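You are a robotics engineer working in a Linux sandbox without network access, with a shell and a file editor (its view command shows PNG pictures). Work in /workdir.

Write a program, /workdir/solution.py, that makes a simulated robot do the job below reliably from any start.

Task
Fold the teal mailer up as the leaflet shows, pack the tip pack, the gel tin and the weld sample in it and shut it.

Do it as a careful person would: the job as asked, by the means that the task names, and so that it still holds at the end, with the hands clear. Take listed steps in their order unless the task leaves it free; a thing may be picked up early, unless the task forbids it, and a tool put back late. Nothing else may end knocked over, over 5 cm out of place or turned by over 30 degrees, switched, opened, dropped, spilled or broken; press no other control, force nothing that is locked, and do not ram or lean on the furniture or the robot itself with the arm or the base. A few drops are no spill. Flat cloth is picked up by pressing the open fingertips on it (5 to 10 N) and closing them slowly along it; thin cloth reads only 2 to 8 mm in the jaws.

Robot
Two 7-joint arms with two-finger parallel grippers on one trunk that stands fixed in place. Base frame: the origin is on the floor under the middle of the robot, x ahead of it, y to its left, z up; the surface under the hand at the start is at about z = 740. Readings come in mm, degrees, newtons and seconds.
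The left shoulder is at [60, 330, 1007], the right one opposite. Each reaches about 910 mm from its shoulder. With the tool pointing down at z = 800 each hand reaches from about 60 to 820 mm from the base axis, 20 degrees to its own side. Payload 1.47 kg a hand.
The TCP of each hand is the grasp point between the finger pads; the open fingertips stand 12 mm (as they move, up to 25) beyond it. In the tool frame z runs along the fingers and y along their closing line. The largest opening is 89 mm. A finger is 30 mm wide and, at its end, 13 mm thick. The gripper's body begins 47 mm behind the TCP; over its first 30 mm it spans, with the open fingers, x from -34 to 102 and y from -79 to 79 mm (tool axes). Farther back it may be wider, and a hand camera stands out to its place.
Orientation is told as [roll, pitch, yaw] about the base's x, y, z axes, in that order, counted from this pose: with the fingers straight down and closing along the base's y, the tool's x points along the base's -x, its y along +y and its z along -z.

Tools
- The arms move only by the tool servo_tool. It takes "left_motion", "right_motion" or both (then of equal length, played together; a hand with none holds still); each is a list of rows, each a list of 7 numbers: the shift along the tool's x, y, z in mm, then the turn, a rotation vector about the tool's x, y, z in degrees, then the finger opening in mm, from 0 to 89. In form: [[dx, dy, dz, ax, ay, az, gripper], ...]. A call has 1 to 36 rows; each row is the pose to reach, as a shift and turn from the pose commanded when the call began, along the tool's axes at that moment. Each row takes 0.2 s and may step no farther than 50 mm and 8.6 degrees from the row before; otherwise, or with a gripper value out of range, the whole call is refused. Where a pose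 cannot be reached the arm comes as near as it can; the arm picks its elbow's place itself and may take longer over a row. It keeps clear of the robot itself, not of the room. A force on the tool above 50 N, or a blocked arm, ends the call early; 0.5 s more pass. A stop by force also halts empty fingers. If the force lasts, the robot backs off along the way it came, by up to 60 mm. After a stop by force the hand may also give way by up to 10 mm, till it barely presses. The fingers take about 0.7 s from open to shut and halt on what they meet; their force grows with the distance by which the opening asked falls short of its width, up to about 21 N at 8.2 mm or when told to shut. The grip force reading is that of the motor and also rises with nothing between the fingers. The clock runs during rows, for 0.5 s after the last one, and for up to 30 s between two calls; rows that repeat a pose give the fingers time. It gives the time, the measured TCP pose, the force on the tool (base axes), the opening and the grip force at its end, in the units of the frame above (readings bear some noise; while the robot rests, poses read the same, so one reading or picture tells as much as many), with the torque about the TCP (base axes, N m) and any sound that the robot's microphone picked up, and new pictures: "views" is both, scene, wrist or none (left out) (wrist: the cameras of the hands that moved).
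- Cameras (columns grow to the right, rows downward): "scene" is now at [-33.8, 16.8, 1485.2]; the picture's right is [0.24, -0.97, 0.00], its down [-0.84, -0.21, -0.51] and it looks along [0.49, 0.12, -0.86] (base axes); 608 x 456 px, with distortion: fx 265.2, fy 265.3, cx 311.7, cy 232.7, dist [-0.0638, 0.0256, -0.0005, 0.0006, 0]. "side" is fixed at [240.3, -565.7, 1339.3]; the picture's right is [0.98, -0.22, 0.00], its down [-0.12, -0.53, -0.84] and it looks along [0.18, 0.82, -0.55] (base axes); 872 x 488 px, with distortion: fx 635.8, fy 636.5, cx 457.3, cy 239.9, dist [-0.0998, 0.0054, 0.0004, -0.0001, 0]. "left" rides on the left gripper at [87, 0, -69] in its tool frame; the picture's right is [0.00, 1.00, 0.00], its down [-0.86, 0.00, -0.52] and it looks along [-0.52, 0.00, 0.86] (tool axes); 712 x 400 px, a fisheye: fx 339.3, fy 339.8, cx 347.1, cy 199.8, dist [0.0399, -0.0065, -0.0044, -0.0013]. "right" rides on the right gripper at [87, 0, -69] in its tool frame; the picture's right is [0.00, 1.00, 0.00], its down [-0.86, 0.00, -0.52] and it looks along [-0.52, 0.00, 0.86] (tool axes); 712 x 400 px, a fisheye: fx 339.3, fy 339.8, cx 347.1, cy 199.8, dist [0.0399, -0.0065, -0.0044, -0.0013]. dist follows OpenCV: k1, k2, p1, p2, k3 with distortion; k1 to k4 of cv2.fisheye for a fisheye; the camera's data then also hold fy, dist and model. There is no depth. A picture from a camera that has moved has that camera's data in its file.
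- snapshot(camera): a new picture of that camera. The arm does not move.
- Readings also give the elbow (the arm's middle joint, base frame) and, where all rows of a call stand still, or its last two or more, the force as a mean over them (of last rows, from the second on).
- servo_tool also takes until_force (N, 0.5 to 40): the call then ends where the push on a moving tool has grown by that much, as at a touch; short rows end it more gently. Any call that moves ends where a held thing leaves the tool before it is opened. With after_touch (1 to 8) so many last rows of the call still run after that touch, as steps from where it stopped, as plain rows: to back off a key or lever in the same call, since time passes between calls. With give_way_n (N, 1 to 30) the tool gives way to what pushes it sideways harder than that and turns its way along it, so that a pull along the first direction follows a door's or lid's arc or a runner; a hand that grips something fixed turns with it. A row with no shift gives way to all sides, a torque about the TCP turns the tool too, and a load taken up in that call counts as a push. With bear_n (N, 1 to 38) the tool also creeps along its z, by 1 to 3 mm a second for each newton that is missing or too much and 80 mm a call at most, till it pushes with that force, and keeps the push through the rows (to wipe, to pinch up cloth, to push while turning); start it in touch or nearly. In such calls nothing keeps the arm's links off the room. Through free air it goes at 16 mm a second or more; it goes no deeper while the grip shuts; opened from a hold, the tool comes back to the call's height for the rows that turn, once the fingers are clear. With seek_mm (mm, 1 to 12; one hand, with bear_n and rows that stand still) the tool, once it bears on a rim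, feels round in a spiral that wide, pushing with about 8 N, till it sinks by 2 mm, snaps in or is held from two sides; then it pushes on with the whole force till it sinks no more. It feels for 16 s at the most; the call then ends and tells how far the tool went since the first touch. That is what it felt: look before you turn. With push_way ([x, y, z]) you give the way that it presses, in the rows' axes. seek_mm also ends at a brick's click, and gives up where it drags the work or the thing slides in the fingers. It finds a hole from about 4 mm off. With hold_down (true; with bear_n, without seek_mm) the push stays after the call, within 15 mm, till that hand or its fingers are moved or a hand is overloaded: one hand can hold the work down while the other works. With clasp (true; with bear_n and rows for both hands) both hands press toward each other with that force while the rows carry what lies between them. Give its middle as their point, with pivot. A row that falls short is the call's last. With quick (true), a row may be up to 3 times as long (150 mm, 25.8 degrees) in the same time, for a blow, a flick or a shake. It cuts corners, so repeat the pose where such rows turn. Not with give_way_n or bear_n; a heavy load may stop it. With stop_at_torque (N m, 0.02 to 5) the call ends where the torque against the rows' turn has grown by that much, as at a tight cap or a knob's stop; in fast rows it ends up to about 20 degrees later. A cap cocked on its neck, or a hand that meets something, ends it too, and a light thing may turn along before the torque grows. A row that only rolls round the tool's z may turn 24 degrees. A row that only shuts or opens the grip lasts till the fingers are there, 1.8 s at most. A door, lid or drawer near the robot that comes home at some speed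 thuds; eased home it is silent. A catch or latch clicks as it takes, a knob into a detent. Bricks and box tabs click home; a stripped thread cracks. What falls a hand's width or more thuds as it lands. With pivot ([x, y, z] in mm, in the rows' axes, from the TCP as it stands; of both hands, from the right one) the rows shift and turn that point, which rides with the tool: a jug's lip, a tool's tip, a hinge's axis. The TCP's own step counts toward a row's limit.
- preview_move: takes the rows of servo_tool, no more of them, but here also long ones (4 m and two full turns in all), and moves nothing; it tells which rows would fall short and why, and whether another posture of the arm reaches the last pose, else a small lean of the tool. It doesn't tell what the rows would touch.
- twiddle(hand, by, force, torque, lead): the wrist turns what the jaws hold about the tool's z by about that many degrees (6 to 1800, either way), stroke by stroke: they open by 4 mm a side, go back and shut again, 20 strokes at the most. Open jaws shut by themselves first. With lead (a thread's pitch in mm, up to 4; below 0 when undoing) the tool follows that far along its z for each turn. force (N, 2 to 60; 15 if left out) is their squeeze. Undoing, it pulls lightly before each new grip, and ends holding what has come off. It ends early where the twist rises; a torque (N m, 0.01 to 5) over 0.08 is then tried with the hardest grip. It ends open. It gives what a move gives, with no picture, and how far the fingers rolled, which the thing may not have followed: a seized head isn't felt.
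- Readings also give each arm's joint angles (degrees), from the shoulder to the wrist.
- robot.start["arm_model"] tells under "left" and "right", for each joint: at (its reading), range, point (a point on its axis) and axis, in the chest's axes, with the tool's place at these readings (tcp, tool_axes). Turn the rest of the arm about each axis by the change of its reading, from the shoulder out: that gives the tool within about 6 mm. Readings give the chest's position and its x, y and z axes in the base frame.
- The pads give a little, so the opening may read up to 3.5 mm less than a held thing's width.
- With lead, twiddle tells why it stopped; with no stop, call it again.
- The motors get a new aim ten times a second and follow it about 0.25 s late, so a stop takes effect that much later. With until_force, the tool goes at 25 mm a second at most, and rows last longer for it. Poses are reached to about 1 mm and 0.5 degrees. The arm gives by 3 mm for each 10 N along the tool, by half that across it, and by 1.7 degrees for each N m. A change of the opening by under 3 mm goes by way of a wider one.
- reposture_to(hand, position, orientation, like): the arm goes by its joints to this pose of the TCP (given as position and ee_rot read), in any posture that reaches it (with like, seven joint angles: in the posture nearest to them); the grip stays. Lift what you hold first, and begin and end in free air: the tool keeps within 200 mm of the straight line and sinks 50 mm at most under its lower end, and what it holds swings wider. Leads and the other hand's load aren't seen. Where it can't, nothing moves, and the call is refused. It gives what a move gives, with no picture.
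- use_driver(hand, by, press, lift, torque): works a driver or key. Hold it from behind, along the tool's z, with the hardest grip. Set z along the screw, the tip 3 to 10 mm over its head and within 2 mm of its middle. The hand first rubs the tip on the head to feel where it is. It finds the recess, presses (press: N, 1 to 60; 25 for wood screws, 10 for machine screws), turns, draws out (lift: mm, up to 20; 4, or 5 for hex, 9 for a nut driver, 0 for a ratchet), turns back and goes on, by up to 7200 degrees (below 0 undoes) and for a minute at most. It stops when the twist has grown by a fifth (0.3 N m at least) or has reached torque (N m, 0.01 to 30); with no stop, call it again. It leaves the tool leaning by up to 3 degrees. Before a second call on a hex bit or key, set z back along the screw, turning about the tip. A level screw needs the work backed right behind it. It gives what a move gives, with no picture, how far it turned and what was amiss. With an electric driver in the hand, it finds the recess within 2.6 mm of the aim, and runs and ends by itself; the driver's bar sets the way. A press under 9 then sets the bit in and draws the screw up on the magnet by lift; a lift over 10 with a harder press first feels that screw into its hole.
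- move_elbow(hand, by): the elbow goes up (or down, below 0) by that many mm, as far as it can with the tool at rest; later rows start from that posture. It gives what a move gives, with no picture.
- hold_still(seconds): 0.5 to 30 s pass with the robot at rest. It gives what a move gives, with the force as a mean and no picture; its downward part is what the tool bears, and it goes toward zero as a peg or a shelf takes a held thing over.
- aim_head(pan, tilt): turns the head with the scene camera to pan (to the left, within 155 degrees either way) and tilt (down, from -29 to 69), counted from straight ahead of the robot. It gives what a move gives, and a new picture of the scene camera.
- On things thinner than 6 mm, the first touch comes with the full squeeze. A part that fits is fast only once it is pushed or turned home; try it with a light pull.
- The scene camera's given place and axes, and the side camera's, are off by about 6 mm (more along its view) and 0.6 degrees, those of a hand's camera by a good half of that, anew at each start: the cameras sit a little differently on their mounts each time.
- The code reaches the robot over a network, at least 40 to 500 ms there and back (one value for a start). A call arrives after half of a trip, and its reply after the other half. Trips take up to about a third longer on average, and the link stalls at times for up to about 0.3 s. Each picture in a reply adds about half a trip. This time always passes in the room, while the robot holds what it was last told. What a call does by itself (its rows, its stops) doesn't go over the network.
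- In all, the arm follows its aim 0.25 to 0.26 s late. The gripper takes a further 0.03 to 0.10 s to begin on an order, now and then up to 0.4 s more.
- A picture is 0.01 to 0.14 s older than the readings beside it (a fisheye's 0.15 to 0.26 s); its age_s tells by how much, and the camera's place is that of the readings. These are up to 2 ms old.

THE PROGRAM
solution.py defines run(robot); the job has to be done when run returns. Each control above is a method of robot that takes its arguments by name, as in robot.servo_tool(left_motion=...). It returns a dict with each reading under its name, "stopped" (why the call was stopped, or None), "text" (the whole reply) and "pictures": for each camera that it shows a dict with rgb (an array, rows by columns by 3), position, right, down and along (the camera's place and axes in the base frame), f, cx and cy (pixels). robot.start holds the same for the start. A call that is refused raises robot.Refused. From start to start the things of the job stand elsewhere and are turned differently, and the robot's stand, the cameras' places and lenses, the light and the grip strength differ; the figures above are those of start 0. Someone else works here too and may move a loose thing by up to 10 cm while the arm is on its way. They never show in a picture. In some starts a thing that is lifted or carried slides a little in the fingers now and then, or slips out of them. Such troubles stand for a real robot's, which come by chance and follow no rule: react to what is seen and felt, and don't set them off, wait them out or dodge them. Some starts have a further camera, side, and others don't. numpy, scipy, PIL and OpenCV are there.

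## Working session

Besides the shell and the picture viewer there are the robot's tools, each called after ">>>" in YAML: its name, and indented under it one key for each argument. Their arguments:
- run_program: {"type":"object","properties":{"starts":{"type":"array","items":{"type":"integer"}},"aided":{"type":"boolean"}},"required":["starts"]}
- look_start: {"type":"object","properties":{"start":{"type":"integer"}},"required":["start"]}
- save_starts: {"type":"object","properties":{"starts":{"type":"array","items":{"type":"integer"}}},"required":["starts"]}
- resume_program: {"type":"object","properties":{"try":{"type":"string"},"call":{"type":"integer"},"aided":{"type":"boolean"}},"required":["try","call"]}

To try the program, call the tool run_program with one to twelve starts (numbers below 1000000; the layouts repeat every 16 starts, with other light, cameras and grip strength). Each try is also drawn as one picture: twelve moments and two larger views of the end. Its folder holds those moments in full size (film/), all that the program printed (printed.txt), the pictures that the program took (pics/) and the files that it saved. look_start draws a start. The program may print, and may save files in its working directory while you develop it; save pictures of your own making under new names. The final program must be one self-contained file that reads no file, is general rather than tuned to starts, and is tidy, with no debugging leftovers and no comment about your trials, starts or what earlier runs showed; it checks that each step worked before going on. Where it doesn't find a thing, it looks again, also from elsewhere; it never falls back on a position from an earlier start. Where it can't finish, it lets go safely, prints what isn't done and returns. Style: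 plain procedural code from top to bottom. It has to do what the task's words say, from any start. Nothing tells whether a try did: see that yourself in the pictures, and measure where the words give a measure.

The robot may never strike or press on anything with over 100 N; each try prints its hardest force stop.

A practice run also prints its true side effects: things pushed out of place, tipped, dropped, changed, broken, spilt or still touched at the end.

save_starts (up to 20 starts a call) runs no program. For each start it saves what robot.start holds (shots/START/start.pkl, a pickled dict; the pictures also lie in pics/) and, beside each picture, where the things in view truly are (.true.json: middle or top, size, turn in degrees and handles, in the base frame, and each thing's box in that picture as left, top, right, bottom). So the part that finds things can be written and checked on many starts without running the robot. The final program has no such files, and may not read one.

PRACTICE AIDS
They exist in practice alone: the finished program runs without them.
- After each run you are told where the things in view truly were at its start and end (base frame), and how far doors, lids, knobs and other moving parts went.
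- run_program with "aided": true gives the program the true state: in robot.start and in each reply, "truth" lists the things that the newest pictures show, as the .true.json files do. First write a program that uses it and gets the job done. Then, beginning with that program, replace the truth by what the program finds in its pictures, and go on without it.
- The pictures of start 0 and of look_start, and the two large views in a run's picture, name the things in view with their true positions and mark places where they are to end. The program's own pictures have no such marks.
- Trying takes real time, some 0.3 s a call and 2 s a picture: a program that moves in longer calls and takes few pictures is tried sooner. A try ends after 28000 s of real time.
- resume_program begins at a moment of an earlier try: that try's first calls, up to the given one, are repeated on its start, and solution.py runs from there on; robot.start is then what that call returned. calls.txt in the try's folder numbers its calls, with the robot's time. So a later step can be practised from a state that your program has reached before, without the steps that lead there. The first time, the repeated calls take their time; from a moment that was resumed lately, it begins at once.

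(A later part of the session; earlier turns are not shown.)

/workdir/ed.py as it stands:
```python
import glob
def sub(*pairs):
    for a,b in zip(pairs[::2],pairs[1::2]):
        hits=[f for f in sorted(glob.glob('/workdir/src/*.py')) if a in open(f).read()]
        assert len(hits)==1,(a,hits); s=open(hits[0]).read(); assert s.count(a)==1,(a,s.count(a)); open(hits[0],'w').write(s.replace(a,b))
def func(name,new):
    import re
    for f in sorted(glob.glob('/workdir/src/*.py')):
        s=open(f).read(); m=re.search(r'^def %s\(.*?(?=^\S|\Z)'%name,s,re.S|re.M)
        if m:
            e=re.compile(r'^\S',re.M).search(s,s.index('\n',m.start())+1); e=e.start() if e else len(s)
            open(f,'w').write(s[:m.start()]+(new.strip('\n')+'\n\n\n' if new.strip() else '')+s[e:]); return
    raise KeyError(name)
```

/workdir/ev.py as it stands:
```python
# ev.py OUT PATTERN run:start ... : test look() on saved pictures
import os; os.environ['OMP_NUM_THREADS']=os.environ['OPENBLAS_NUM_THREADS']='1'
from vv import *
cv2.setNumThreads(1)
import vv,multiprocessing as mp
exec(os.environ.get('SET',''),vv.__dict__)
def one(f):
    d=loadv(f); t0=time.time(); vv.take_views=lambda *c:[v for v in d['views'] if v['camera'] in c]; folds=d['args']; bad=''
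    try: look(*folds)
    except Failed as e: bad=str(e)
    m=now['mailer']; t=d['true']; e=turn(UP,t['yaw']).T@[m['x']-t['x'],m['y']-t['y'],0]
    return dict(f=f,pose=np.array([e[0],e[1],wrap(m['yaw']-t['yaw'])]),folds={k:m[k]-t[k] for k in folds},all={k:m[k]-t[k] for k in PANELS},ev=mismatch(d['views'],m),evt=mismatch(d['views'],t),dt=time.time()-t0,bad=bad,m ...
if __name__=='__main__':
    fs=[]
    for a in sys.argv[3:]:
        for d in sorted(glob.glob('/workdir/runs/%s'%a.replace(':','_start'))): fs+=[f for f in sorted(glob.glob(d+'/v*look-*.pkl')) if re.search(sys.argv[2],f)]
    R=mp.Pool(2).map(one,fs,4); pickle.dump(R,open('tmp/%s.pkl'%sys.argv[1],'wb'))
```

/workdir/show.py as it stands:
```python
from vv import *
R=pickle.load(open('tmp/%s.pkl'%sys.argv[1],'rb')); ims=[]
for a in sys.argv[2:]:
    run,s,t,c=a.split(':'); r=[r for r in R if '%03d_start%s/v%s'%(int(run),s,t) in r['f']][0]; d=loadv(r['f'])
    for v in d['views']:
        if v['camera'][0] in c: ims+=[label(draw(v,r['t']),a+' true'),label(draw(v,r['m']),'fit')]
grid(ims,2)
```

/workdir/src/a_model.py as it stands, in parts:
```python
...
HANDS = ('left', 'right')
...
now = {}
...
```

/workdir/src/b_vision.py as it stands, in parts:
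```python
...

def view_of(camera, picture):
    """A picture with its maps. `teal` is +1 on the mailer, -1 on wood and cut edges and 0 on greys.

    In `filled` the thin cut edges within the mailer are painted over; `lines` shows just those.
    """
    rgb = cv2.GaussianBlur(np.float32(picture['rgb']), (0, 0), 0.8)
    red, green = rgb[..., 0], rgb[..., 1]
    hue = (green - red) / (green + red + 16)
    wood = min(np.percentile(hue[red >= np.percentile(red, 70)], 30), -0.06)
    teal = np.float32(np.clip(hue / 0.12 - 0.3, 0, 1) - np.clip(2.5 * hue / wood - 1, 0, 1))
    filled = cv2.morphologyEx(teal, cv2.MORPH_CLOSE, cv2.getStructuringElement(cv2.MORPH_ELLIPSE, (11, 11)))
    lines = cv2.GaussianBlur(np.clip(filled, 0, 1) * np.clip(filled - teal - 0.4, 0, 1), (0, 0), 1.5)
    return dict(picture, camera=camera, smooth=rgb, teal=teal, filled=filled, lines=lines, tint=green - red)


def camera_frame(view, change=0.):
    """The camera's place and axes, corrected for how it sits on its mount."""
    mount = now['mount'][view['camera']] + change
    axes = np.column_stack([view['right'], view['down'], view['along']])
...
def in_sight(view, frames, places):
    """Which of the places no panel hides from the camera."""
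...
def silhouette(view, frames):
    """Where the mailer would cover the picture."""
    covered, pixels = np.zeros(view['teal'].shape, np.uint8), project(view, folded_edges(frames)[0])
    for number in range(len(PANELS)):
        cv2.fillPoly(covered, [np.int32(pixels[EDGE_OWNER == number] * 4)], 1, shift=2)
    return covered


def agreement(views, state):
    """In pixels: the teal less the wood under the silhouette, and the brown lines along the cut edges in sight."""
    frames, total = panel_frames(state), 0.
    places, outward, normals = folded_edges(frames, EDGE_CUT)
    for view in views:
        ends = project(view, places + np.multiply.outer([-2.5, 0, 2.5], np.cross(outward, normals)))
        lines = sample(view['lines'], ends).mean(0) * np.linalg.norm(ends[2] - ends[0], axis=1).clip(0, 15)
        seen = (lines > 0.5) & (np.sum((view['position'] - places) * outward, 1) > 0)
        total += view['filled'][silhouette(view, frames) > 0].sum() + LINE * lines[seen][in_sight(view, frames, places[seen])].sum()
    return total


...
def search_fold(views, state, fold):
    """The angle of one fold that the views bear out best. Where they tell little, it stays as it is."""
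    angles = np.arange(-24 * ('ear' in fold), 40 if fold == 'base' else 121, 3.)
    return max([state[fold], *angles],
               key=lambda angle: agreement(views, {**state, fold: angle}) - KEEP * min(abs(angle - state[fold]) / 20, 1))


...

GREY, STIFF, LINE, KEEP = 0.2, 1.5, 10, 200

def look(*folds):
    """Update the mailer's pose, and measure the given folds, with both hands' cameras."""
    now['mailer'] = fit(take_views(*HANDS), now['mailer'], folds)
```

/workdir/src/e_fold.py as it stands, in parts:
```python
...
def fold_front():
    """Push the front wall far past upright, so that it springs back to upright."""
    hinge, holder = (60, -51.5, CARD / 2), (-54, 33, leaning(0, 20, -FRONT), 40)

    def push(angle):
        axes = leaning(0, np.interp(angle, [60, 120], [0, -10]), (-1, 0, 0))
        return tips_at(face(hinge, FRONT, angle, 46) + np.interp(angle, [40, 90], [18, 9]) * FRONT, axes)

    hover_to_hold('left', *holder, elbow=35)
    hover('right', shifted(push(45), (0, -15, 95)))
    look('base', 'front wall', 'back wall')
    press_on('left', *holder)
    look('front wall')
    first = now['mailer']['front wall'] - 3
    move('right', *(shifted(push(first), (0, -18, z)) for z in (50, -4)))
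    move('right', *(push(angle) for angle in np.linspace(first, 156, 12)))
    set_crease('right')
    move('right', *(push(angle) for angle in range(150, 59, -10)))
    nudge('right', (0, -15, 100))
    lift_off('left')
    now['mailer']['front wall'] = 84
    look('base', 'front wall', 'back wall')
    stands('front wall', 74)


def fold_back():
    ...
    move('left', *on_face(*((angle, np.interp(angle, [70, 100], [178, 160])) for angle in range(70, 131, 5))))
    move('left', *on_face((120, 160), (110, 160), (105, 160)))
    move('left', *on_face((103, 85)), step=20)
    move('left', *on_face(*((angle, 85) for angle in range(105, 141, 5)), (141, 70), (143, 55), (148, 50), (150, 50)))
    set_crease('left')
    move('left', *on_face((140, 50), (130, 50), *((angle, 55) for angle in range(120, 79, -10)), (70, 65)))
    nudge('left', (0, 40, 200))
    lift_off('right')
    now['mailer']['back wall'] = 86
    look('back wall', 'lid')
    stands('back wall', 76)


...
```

View /workdir/tmp/a.png

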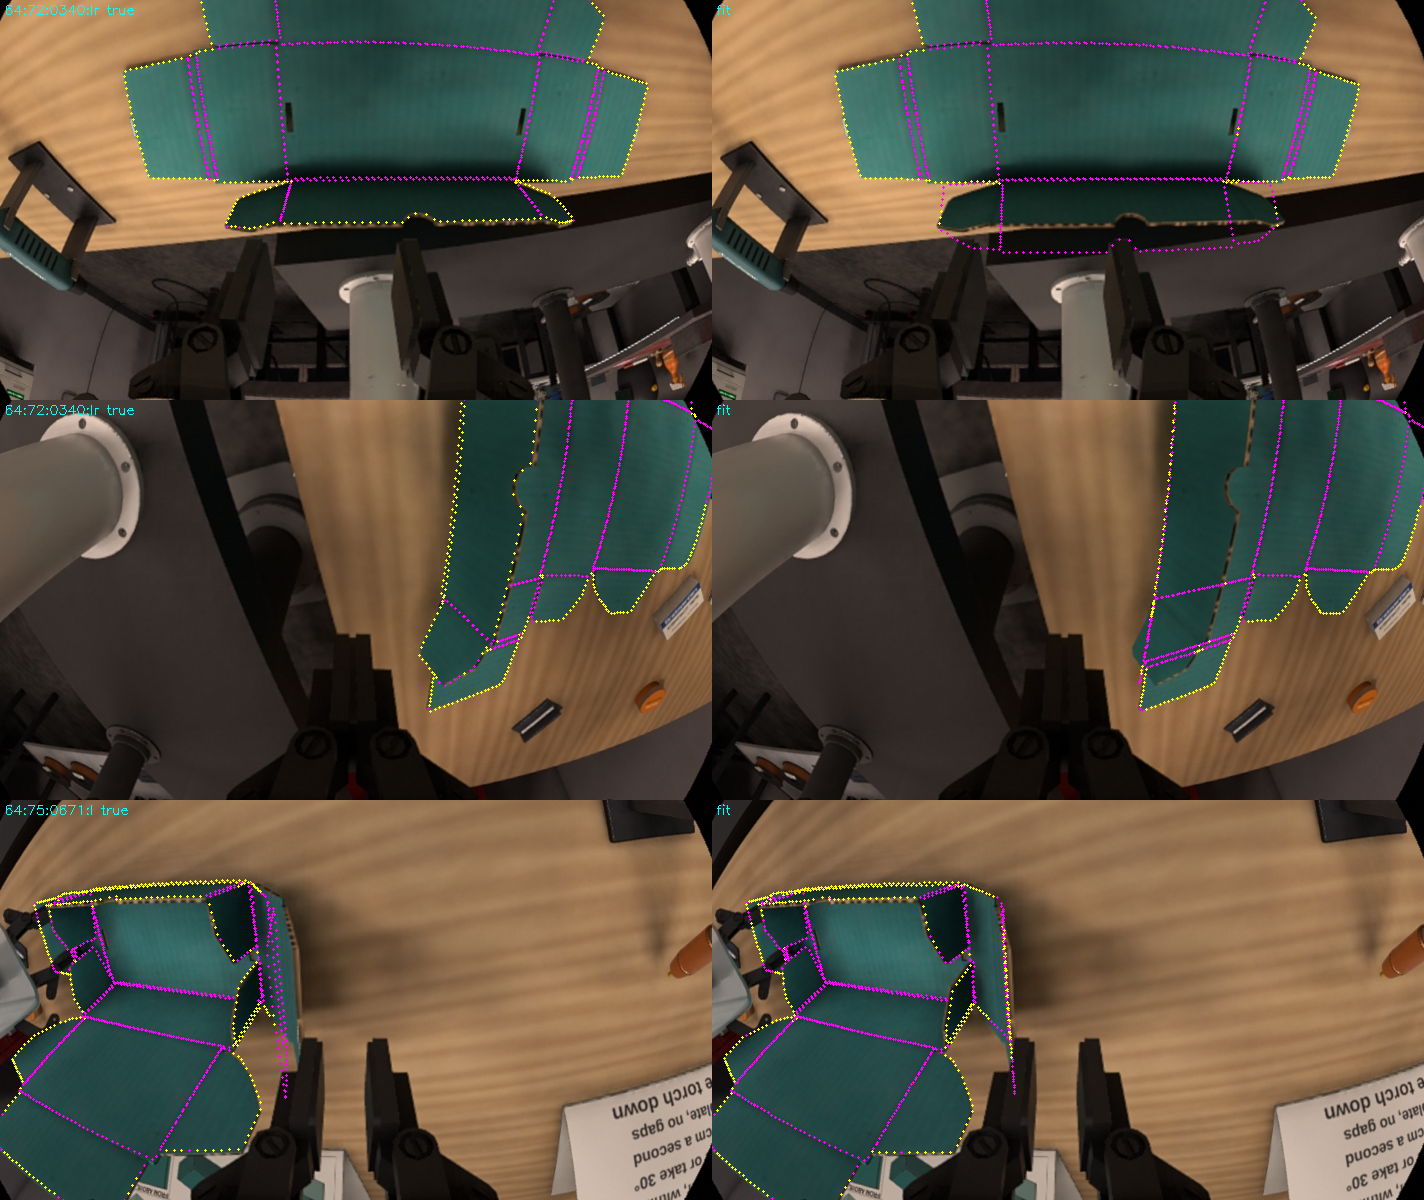

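```bash
cd /workdir; python3 - <<'E'
from ed import *
func('view_of','''
def view_of(camera, picture):
    """A picture with its maps. `teal` is +1 on the mailer, -1 on wood and cut edges and 0 on greys.

    In `filled` the thin cut edges within the mailer are painted over; `lines` shows just those.
    """
    rgb = cv2.GaussianBlur(np.float32(picture['rgb']), (0, 0), 0.8)
    red, green, blue = np.moveaxis(rgb, -1, 0)
    hue = (green - red) / (green + red + 16)
    wood = min(np.percentile(hue[red >= np.percentile(red, 70)], 30), -0.06)
    orange = (blue < 0.33 * green) & (red > 60)
    teal = np.float32(np.clip(hue / 0.12 - 0.3, 0, 1) - np.clip(2.5 * hue / wood - 1, 0, 1) * ~orange)
    disc = cv2.getStructuringElement(cv2.MORPH_ELLIPSE, (11, 11))
    filled = cv2.morphologyEx(teal, cv2.MORPH_CLOSE, disc)
    lines = np.clip(cv2.dilate(teal, disc), 0, 1) * np.clip(filled - teal - 0.4, 0, 1) * (filled > -0.3)
    return dict(picture, camera=camera, smooth=rgb, tint=green - red, teal=teal, filled=filled,
                lines=cv2.GaussianBlur(lines, (0, 0), 2))
''')
sub("total += view['filled'][silhouette(view, frames) > 0].sum() + LINE * lines[seen][in_sight(view, frames, places[seen])].sum()",
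"total += np.sum(view['filled'][silhouette(view, frames) > 0] - BLANK)\n        total += LINE * lines[seen][in_sight(view, frames, places[seen])].sum()",
"else 121, 3.)","else 121, 2.)",
"GREY, STIFF, LINE, KEEP = 0.2, 1.5, 10, 200","GREY, STIFF, LINE, KEEP, BLANK = 0.2, 1.5, 12, 200, 0.15",
"    now['mailer']['front wall'] = 84\n","    now['mailer'].update({'front wall': 86, 'left front ear': -16, 'right front ear': -16})\n",
"    now['mailer']['back wall'] = 86\n","    now['mailer'].update({'back wall': 86, 'left back ear': -7, 'right back ear': -7})\n")
E
python3 - <<'E'
s=open('/workdir/ev.py').read()
s=s.replace("    try: look(*folds)","""    for k,v in (('front',-16),('back',-7)):
        for h in HANDS:
            if now['mailer'][k+' wall']>75 and now['mailer'][f'{h} {k} ear']==0: now['mailer'][f'{h} {k} ear']=v
    exec(os.environ.get('PRE',''))
    try: look(*folds)""")
open('/workdir/ev.py','w').write(s)
E
time python3 ev.py a 'raise_front|fold_|shut|square' '064:6*' '064:7[2379]' '062:5[0456]'; python3 rep.py a 30 | grep -v "^place\|^pack"
```

```text
n 324 mean time 1.3
raise_fron 13 med [-0.7  0.3  0. ] max [1.  1.5 0.5] mis 0.003
raise_fron 11 med [-0.2  0.1  0.1] max [1.  1.3 0.5] base 0/1 fr 0/2 bk 1/1 mis 0.006
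fold_front 22 med [-0.4 -0.   0.2] max [1.1 1.4 0.6] base 0/1 fr -0/1 bk 1/2 mis 0.006
fold_front 11 med [-0.8  0.   0.1] max [1.8 1.3 0.7] fr 1/2 mis 0.008
fold_back 11 med [-1.2 -0.1  0.1] max [2.1 1.1 0.4] base 0/1 bk 0/2 mis 0.017
fold_back 22 med [-1.2 -0.6  0. ] max [2.5 1.6 0.6] bk 1/2 lid -0/2 mis 0.041
fold_ears 11 med [-0.1 -0.7 -0.1] max [1.1 1.2 0.4] Rbkear 1/2 Rfrear 1/2 mis 0.060
fold_ears 11 med [-0.6  0.4  0.1] max [2.  1.8 0.7] Rbkear 1/2 mis 0.020
fold_ears 11 med [-0.8  0.2 -0.1] max [1.6 1.1 0.5] Rbkear -0/1 Rfrear 0/2 fr -0/1 bk -1/2 mis 0.046
fold_ears 11 med [-0.6  0.3 -0. ] max [1.1 1.6 1. ] Lbkear 1/2 Lfrear 1/1 mis 0.012
fold_ears 11 med [-0.3 -0.4  0.1] max [1.6 1.1 0.5] Lbkear 1/3 mis 0.026
fold_ears 11 med [-0.4  0.   0.1] max [1.6 1.2 0.5] Lbkear 0/2 Lfrear 3/4 fr 0/1 bk -1/2 mis 0.046
square_wal 11 med [-0.6 -0.6 -0. ] max [1.8 1.6 0.5] mis 0.117
square_wal 11 med [-0.1 -0.3  0.2] max [1.7 1.4 0.5] fr -0/1 bk -0/1 lid 1/2 mis 0.018
fold_side 53 med [-0.4 -0.5 -0.1] max [1.9 2.3 0.7] mis 0.038
fold_side 31 med [-0.7 -0.3 -0.1] max [1.4 1.9 0.6] Louter -3/14 Lwalltop 6/30 Linner -2/28 mis 0.030
fold_side 12 med [-0.9 -0.8  0. ] max [1.8 2.  0.3] Router -6/11 Rwalltop 2/26 Rinner -4/56 mis 0.054
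fold_wing 5 med [-0.8 -0.3 -0.3] max [1.2 1.5 0.6] bk -1/1 lid 1/2 Rlidwing -0/1 mis 0.074
fold_wing 10 med [-0.9 -0.  -0. ] max [2.8 1.5 0.4] bk -1/2 lid 1/3 mis 0.062
fold_wing 5 med [-0.6  0.1  0.1] max [1.5 1.3 0.2] Rlidwing -0/3 bk -2/2 lid 4/4 mis 0.021
fold_wing 5 med [-0.4 -0.1  0.4] max [1.  1.3 0.5] bk -1/1 lid 1/1 Llidwing 0/1 mis 0.018
fold_wing 5 med [-0.7 -0.1  0. ] max [1.8 1.3 0.2] Llidwing -0/2 bk -1/2 lid 2/3 mis 0.009
shut_lid 15 med [-0.5 -0.2  0.4] max [2.5 1.5 0.6] bk -2/4 lid 3/5 tuckflap -2/5 mis 0.105
shut_lid 5 med [-1.2  1.3  0.3] max [1.7 2.  0.9] lid -4/6 mis 0.053
outliers 15
64:64:0799 fold_sid [-0.2 -0.  -0.1] {'Louter': (55, -14), 'Lwalltop': (3, 20)} 0.010 0.020 
64:64:0934 fold_sid [ 0.2 -0.1 -0.1] {'Lbkear': (90, -9), 'Router': (54, -8), 'Rwalltop': (5, 12)} 0.015 0.021 
64:66:0681 fold_sid [-0.3  0.5 -0.5] {'Louter': (48, -10), 'Lwalltop': (1, 26)} 0.014 0.017 
64:66:0794 fold_sid [-0.6  0.2  0. ] {'Lbkear': (90, -7), 'Router': (55, -8), 'Rwalltop': (7, 7)} 0.013 0.027 
64:72:0766 fold_sid [-0.2  0.1 -0. ] {'Louter': (55, -9), 'Lwalltop': (4, 11)} 0.030 0.039 
64:72:0896 fold_sid [-1.8 -0.9 -0.1] {'Lbkear': (89, -8), 'Router': (55, -8), 'Rwalltop': (3, 8), 'Rinner': (12, -7)} 0.032 0.044 
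64:73:0840 fold_sid [ 0.   0.5 -0.6] {'Louter': (55, -10), 'Lwalltop': (3, 9)} 0.014 0.028 
64:73:0973 fold_sid [-1.1 -0.4  0.1] {'Lbkear': (90, -8), 'Router': (52, -7), 'Rwalltop': (1, 18), 'Rinner': (16, -8)} 0.034 0.034 
64:77:0753 fold_sid [ 0.8 -1.  -0.1] {'Louter': (54, -9), 'Lwalltop': (1, 19)} 0.026 0.032 
64:77:0878 fold_sid [-1.2 -1.6  0.1] {'Router': (55, -11), 'Rwalltop': (6, 15)} 0.015 0.023 
64:79:0823 fold_sid [ 0.9 -0.3 -0.2] {'Louter': (54, -10), 'Lwalltop': (1, 19), 'Linner': (16, -8)} 0.013 0.019 
62:50:0775 fold_sid [-1.1  0.3  0.1] {'Louter': (54, -9), 'Lwalltop': (1, 18), 'Linner': (17, -11)} 0.010 0.023 
62:54:0785 fold_sid [ 0.7  0.5 -0.4] {'Louter': (54, -8), 'Lwalltop': (3, 13), 'Linner': (14, -11)} 0.010 0.023 
62:55:0997 fold_sid [ 1.  -0.4 -0.4] {'Louter': (55, -8)} 0.025 0.038 
62:56:0670 fold_sid [-1.1 -0.3 -0.3] {'Louter': (54, -9), 'Lwalltop': (4, 10)} 0.026 0.051 
real	3m52.626s
user	7m36.452s
sys	0m1.002s
```

```bash
cd /workdir; python3 show.py a 64:66:1158:lr 64:66:1107:r
```

```text
(no output)
```

View /workdir/tmp/a.png

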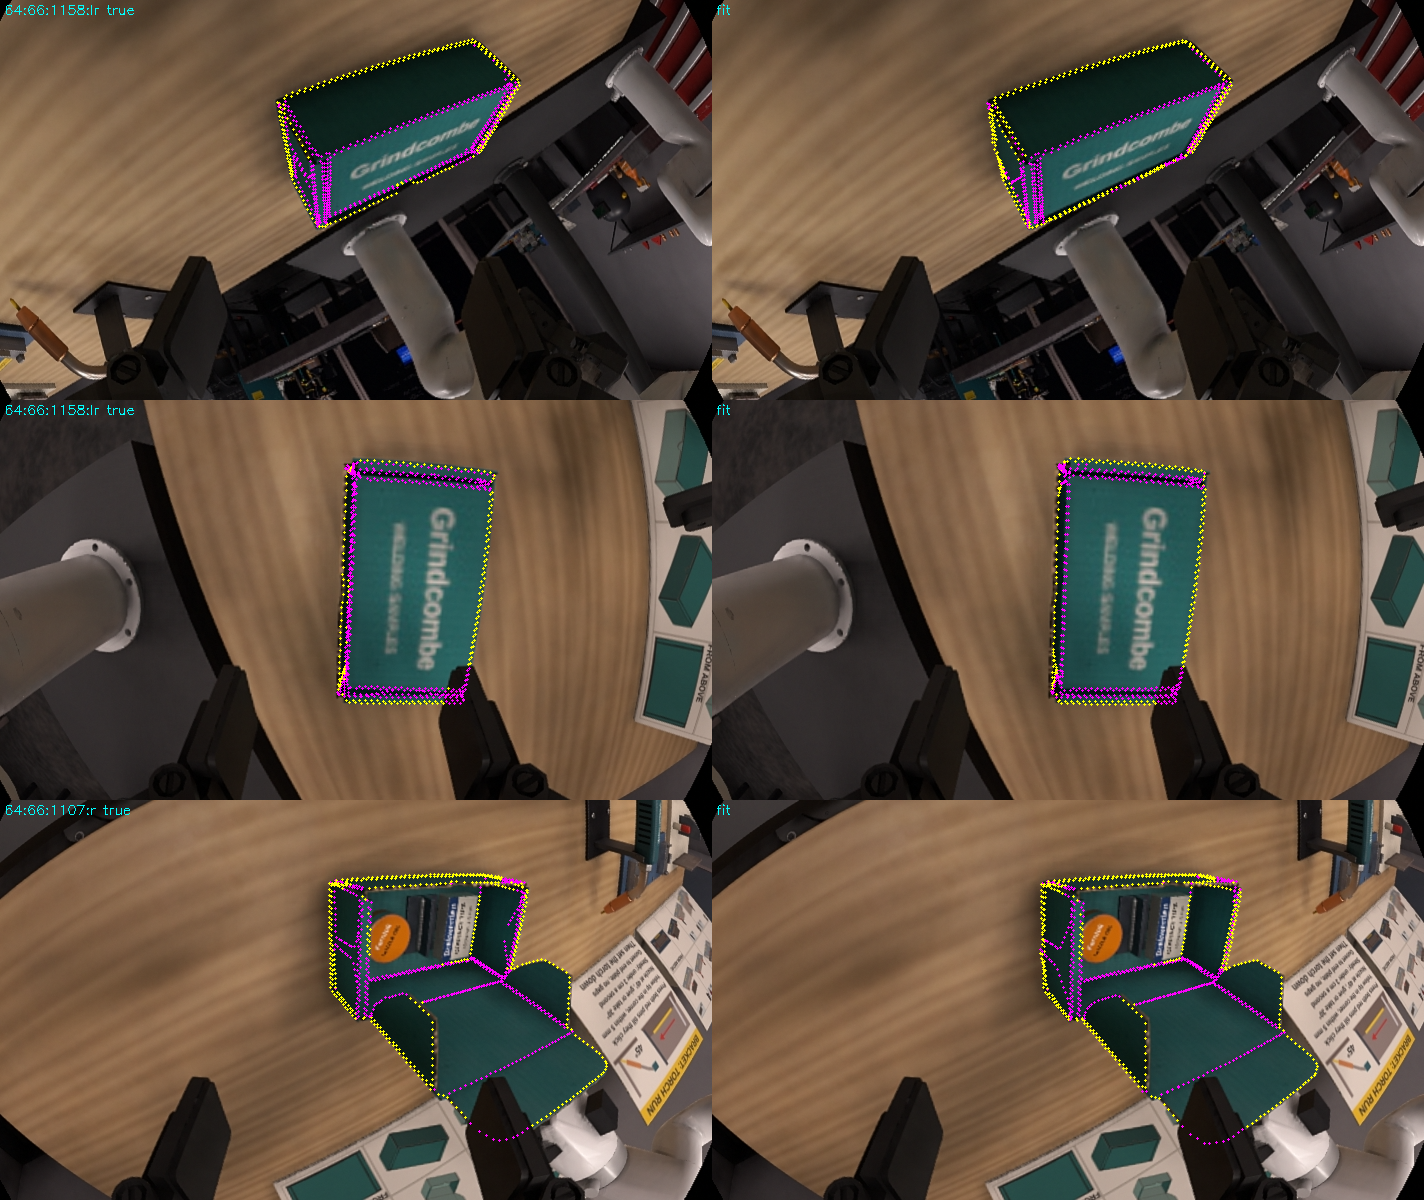

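```bash
cd /workdir; wc -l src/*.py dev/*.py; cat src/a_model.py
```

```text
   143 src/a_model.py
   195 src/b_vision.py
   255 src/c_arms.py
   119 src/d_survey.py
   353 src/e_fold.py
   187 src/f_pack.py
    57 src/g_run.py
    15 dev/aid.py
    20 dev/e1.py
    24 dev/e10.py
    30 dev/e11.py
     7 dev/e12.py
     5 dev/e13.py
    14 dev/e14.py
    20 dev/e15.py
    41 dev/e16.py
    23 dev/e2.py
    26 dev/e3.py
    18 dev/e4.py
    21 dev/e5.py
    23 dev/e6.py
    24 dev/e7.py
    12 dev/e8.py
    17 dev/e9.py
     8 dev/g.py
   307 dev/lib.py
     1 dev/m.py
    73 dev/p.py
   189 dev/s1.py
    86 dev/s2.py
    19 dev/t.py
    11 dev/x1.py
    22 dev/x2.py
  2365 total
"""Fold the teal mailer, pack the three samples into it and shut it.

Lengths are in mm and angles in degrees. The mailer's frame stands on the bench under the middle
of the base panel: u runs to its right, v from the front wall toward the lid, z up.
"""
import re
from collections import namedtuple

import cv2
import numpy as np
from scipy.optimize import least_squares
from scipy.spatial.transform import Rotation

UP = np.array([0., 0., 1.])
FRONT = np.array([0., -1., 0.])
HANDS = ('left', 'right')
SIDE = {'left': -1, 'right': 1}
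OTHER = {'left': 'right', 'right': 'left'}
CARD = 2.7

# What the program knows at the moment: the last reply, the commanded pose of each hand
# (TCP, axes, opening), the mailer's pose and fold angles, and the cameras' mount errors.
now = {}


class Failed(Exception):
    """A step that cannot be finished."""


class OutOfReach(Failed):
    """A move that the arm could not follow to its end."""


def require(good, trouble):
    if not good:
        raise Failed(trouble)


# ---------------------------------------------------------------- geometry

def turn(axis, angle):
    x, y, z = np.asarray(axis, float) / np.linalg.norm(axis)
    cross = np.array([[0, -z, y], [z, 0, -x], [-y, x, 0]])
    return np.eye(3) + np.sin(np.radians(angle)) * cross + (1 - np.cos(np.radians(angle))) * cross @ cross


def wrap(angle):
    return (angle + 180) % 360 - 180


def bearing(vector):
    return np.degrees(np.arctan2(vector[1], vector[0]))


def polar(hinge, flat, angle, radius):
    """The point at this radius from a hinge, raised by the angle from the direction `flat`."""
    a = np.radians(angle)
    return np.asarray(hinge, float) + radius * (np.cos(a) * np.asarray(flat, float) + np.sin(a) * UP)


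def mirrored(half):
    return half + [(-u, v) for u, v in half[::-1] if u]


def blank_panels():
    """name: (parent, direction away from the hinge, hinge's distance, outline), parents first.

    The base has a hinge too: the lid's weight can tip it up about the back crease.
    """
    panels = {
        'base': (None, (0, -1, 0), -51.5, mirrored([(93.2, -51.5), (93.2, 51.5)])),
        'front wall': ('base', (0, -1, 0), 51.5,
                       mirrored([(90, -51.5), (90, -109.5), (10, -109.5), (7, -102.5), (0, -99.5)])),
        'back wall': ('base', (0, 1, 0), 51.5, mirrored([(90, 51.5), (90, 109.4)])),
        'lid': ('back wall', (0, 1, 0), 109.4, mirrored([(82, 109.4), (82, 209)])),
        'tuck flap': ('lid', (0, 1, 0), 209, mirrored([(78, 209), (78, 242), (73, 255), (60, 260)]))}
    ear = np.array([(90, 55), (138, 55), (138, 92), (112, 106), (90, 107)])
    for side, s in SIDE.items():
        for name, parent, hinge, outline in (
                ('front ear', 'front wall', 90, ear * [1, -1]),
                ('back ear', 'back wall', 90, ear),
                ('outer wall', 'base', 93.2, [(93.2, -52), (151, -52), (151, 52), (93.2, 52)]),
                ('wall top', f'{side} outer wall', 151, [(151, -50), (158, -50), (158, 50), (151, 50)]),
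                ('inner wall', f'{side} wall top', 158, [(158, -48.5), (215, -45.5), (215, 45.5), (158, 48.5)]),
                ('lid wing', 'lid', 82, [(82, 110), (100, 117), (113, 129), (131.5, 153), (131.5, 185), (82, 202)])):
            panels[f'{side} {name}'] = (parent, (s, 0, 0), hinge, np.array(outline) * [s, 1])
    return panels


PANELS = blank_panels()


def edge_samples(spacing=5.):
    """Points along all panels' edges in the flat blank: panel number, place, outward direction."""
    owner, places, outward = [], [], []
    for number, (_, _, _, outline) in enumerate(PANELS.values()):
        corners = np.column_stack([outline, np.zeros(len(outline))])
        sense = np.sign(cv2.contourArea(np.float32(outline), True))
        for a, b in zip(corners, np.roll(corners, -1, 0)):
            length = np.linalg.norm(b - a)
            for t in np.arange(spacing / 2, length - 1, spacing):
                owner.append(number)
                places.append(a + (b - a) * t / length)
                outward.append(sense * np.cross(b - a, UP) / length)
    return np.array(owner), np.array(places), np.array(outward)


def panel_map():
    """The flat blank as a picture of panel numbers, one pixel to the mm, with its origin at (300, 300)."""
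    picture = np.full((600, 600), 255, np.uint8)
    for number, (_, _, _, outline) in enumerate(PANELS.values()):
        cv2.fillPoly(picture, [np.int32(np.round(outline)) + 300], number)
    return picture


EDGE_OWNER, EDGE_PLACE, EDGE_OUT = edge_samples()
PANEL_MAP = panel_map()
EDGE_CUT = PANEL_MAP[tuple(np.int32(EDGE_PLACE + 2 * EDGE_OUT + 300.5).T[1::-1])] == 255


def panel_frames(state):
    """For each panel, the axes and origin that take it from the flat blank to the base frame."""
    frames = {None: (turn(UP, state['yaw']), np.array([state['x'], state['y'], now['bench'] + CARD / 2]))}
    for name, (parent, away, hinge, _) in PANELS.items():
        axes, origin = frames[parent]
        fold, pivot = turn((away[1], -away[0], 0), state[name]), np.array(away) * hinge
        frames[name] = (axes @ fold, origin + axes @ (pivot - fold @ pivot))
    return [np.array(part[1:]) for part in zip(*frames.values())]


def on_panel(name, u, v):
    """Where a place of the flat blank now is, in the mailer's frame."""
    axes, origin = (part[list(PANELS).index(name)] for part in panel_frames(now['mailer']))
    return to_box(origin + axes @ [u, v, 0])


def folded_edges(frames, samples=slice(None)):
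    """The edge samples in the base frame: places, outward directions and their panels' normals."""
    axes, origins = (part[EDGE_OWNER[samples]] for part in frames)
    return (np.einsum('nij,nj->ni', axes, EDGE_PLACE[samples]) + origins,
            np.einsum('nij,nj->ni', axes, EDGE_OUT[samples]), axes[:, :, 2])
```

```bash
cd /workdir; cat src/b_vision.py
```

```text
# ---------------------------------------------------------------- pictures

POSE = ('x', 'y', 'yaw')


def view_of(camera, picture):
    """A picture with its maps. `teal` is +1 on the mailer, -1 on wood and cut edges and 0 on greys.

    In `filled` the thin cut edges within the mailer are painted over; `lines` shows just those.
    """
    rgb = cv2.GaussianBlur(np.float32(picture['rgb']), (0, 0), 0.8)
    red, green, blue = np.moveaxis(rgb, -1, 0)
    hue = (green - red) / (green + red + 16)
    wood = min(np.percentile(hue[red >= np.percentile(red, 70)], 30), -0.06)
    orange = (blue < 0.33 * green) & (red > 60)
    teal = np.float32(np.clip(hue / 0.12 - 0.3, 0, 1) - np.clip(2.5 * hue / wood - 1, 0, 1) * ~orange)
    disc = cv2.getStructuringElement(cv2.MORPH_ELLIPSE, (11, 11))
    filled = cv2.morphologyEx(teal, cv2.MORPH_CLOSE, disc)
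    lines = np.clip(cv2.dilate(teal, disc), 0, 1) * np.clip(filled - teal - 0.4, 0, 1) * (filled > -0.3)
    return dict(picture, camera=camera, smooth=rgb, tint=green - red, teal=teal, filled=filled,
                lines=cv2.GaussianBlur(lines, (0, 0), 2))


def camera_frame(view, change=0.):
    """The camera's place and axes, corrected for how it sits on its mount."""
    mount = now['mount'][view['camera']] + change
    axes = np.column_stack([view['right'], view['down'], view['along']])
    return view['position'] + axes @ mount[:3], axes @ Rotation.from_rotvec(mount[3:], degrees=True).as_matrix()


def project(view, points, change=0.):
    """Pixels of base-frame points; those outside the lens's field land off the picture."""
    eye, axes = camera_frame(view, change)
    x, y, z = np.moveaxis((points - eye) @ axes, -1, 0)
    k = view['dist']
    radius = np.hypot(x, y) + 1e-9
    off_axis = np.minimum(np.arctan2(radius, z), 1.35)
    if view['model'] == 'fisheye':
        scale = off_axis * np.polyval([k[3], k[2], k[1], k[0], 1], off_axis ** 2) / radius
        a, b = x * scale, y * scale
    else:
        x, y = np.array([x, y]) * np.tan(off_axis) / radius
        r2 = x * x + y * y
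        scale = np.polyval([k[4], k[1], k[0], 1], r2)
        a = x * scale + 2 * k[2] * x * y + k[3] * (r2 + 2 * x * x)
        b = y * scale + 2 * k[3] * x * y + k[2] * (r2 + 2 * y * y)
    return np.stack([view['f'] * a + view['cx'], view['fy'] * b + view['cy']], -1)


def sample(image, pixels):
    return cv2.remap(image, np.float32(pixels), None, cv2.INTER_LINEAR)


def seen_edges(view, edges):
    """The edges of the faces that the camera sees: their places, pixels and outward normals in the picture."""
    places, outward, normals = edges
    facing = np.sign(np.sum((view['position'] - places) * normals, -1, keepdims=True))
    places = places + normals * facing * CARD / 2
    pixels, beyond, along = project(view, np.array([places, places + outward, places + np.cross(outward, normals)]))
    across = (along - pixels)[..., ::-1] * [1, -1]
    across *= np.sign(np.sum(across * (beyond - pixels), -1, keepdims=True))
    return places, pixels, across / (np.linalg.norm(across, axis=-1, keepdims=True) + 1e-9)


def in_sight(view, frames, places):
    """Which of the places no panel hides from the camera."""
    axes, origins = frames
    eye, points = (view['position'] - origins)[:, None] @ axes, (places - origins[:, None]) @ axes
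    crosses = (eye[..., 2] * points[..., 2] < 0) & (abs(points[..., 2]) > CARD)
    panel, place = np.nonzero(crosses)
    eye, points = eye[panel, 0], points[panel, place]
    u, v, _ = np.clip(eye + (points - eye) * eye[:, 2:] / (eye[:, 2:] - points[:, 2:]) + 300.5, 0, 599).astype(int).T
    return ~np.isin(np.arange(len(places)), place[PANEL_MAP[v, u] == panel])


def silhouette(view, frames):
    """Where the mailer would cover the picture."""
    covered, pixels = np.zeros(view['teal'].shape, np.uint8), project(view, folded_edges(frames)[0])
    for number in range(len(PANELS)):
        cv2.fillPoly(covered, [np.int32(pixels[EDGE_OWNER == number] * 4)], 1, shift=2)
    return covered


def agreement(views, state):
    """In pixels: the teal less the wood under the silhouette, and the brown lines along the cut edges in sight."""
    frames, total = panel_frames(state), 0.
    places, outward, normals = folded_edges(frames, EDGE_CUT)
    for view in views:
        ends = project(view, places + np.multiply.outer([-2.5, 0, 2.5], np.cross(outward, normals)))
        lines = sample(view['lines'], ends).mean(0) * np.linalg.norm(ends[2] - ends[0], axis=1).clip(0, 15)
        seen = (lines > 0.5) & (np.sum((view['position'] - places) * outward, 1) > 0)
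        total += np.sum(view['filled'][silhouette(view, frames) > 0] - BLANK)
        total += LINE * lines[seen][in_sight(view, frames, places[seen])].sum()
    return total


def mismatch(views, state):
    """The share of the mailer in the views that the state gets plainly wrong."""
    wrong = right = 0
    for view in views:
        covered = silhouette(view, panel_frames(state))
        near, far = (cv2.dilate(covered, np.ones((size, size))) > 0 for size in (9, 31))
        wrong += np.sum(view['filled'][cv2.erode(covered, np.ones((5, 5))) > 0] < -0.5) + np.sum(view['filled'][far & ~near] > 0.7)
        right += np.sum(view['filled'][covered > 0] > 0.5)
    return (wrong + 50) / (right + 50)


def nearest_edges(view, frames, reach):
    """The samples in sight that have the teal's edge within reach: numbers, places, misses in pixels and normals."""
    places, pixels, across = seen_edges(view, folded_edges(frames))
    steps = np.arange(-reach - 3., reach + 4)
    lines = pixels[:, None] + steps[:, None] * across[:, None]
    teal, tint = sample(view['teal'], lines), sample(view['tint'], lines)
    drop = tint[:, :-1] - tint[:, 1:]
    in_picture = sample(np.ones_like(view['teal']), lines[:, 5:]) == 1
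    is_edge = ((teal[:, :-5] > 0.5) & (teal[:, 5:] < GREY) & in_picture
               & (drop[:, 2:-2] >= drop[:, 1:-3]) & (drop[:, 2:-2] > drop[:, 3:-1]))
    found = np.flatnonzero(is_edge.any(1) & in_sight(view, frames, places))
    window = np.argmin(np.where(is_edge[found], abs(steps[2:-3] + 0.5), 99), 1)[:, None] + np.arange(5)
    weights = np.maximum(drop[found[:, None], window], 1e-3)
    return found, places[found], np.sum(weights * (steps[window] + 0.5), 1) / weights.sum(1), across[found]


def refine(views, state, loose, reaches=(10, 7, 5, 3, 3), cameras=()):
    """Fit the state, and the mount errors of the given cameras, to the edges seen.

    The values named in `loose` follow the pictures readily; the others keep close to what they were.
    """
    names = list(state)
    values = np.concatenate([list(state.values()), *(now['mount'][camera] for camera in cameras)])
    prior = np.r_[values[:len(names)], np.zeros(6 * len(cameras))]
    stiffness = np.array([0.3 if name in loose else STIFF if name != 'base' else 10 for name in names] + [.5, .5, .5, 4, 4, 4] * len(cameras))
    for reach in reaches:
        frames = panel_frames(state)
        motions = np.array([folded_edges(panel_frames({**state, name: state[name] + 1}))[0] for name in names])
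        motions -= folded_edges(frames)[0]
        slopes, misses = [], []
        for view in views:
            found, places, miss, across = nearest_edges(view, frames, reach)
            moved = [*project(view, places + motions[:, found])]
            for camera in cameras:
                moved += [project(view, places, change * (camera == view['camera'])) for change in np.eye(6)]
            slopes.append(np.sum((moved - project(view, places)) * across, -1).T)
            misses.append(miss)
        slopes, misses, step = np.vstack(slopes), np.concatenate(misses), np.zeros(len(values))
        for _ in range(8):
            weighted = slopes.T / (1 + (4 * (misses - slopes @ step) / reach) ** 2)
            step = np.linalg.solve(weighted @ slopes + np.diag(stiffness ** 2), weighted @ misses + stiffness ** 2 * (prior - values))
        values = values + step
        state = dict(zip(names, values))
        now['mount'].update(zip(cameras, values[len(names):].reshape(-1, 6)))
    return state


def search_pose(views, state, span, spin):
    """The pose within span mm and spin degrees of the state's at which its outline fits best."""
    places, outward, _ = folded_edges(panel_frames(state), slice(None, None, 4))
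    middle = np.array([state['x'], state['y'], 0])
    grid = np.arange(-span, span + 1., 10)
    shifts = np.stack(np.meshgrid(grid, grid, [0]), -1).reshape(-1, 1, 3)
    best = (-np.inf, state)
    for angle in np.arange(-spin, spin + 1., 5):
        inner, outer = ((places + d * outward - middle) @ turn(UP, angle).T + middle + shifts for d in (-9, 9))
        score = 0
        for view in views:
            inside, outside = (sample(view['teal'], project(view, points)) for points in (inner, outer))
            score = score + np.sum(np.clip(inside, 0, 1) * np.clip(-outside, 0, 1) + np.clip(inside, -1, 0), 1)
        dx, dy, _ = shifts[score.argmax(), 0]
        if score.max() > best[0]:
            best = (score.max(), dict(state, x=state['x'] + dx, y=state['y'] + dy, yaw=wrap(state['yaw'] + angle)))
    return best[1]


def search_fold(views, state, fold):
    """The angle of one fold that the views bear out best. Where they tell little, it stays as it is."""
    angles = np.arange(-24 * ('ear' in fold), 40 if fold == 'base' else 121, 2.)
    return max([state[fold], *angles],
               key=lambda angle: agreement(views, {**state, fold: angle}) - KEEP * min(abs(angle - state[fold]) / 20, 1))


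def fit(views, state, folds):
    state = refine(views, state, POSE + folds)
    for fold in folds:
        state[fold] = search_fold(views, state, fold)
    return refine(views, state, POSE + folds, (7, 5, 3, 3))


GREY, STIFF, LINE, KEEP, BLANK = 0.2, 1.5, 12, 200, 0.15


def look(*folds):
    """Update the mailer's pose, and measure the given folds, with both hands' cameras."""
    now['mailer'] = fit(take_views(*HANDS), now['mailer'], folds)
```

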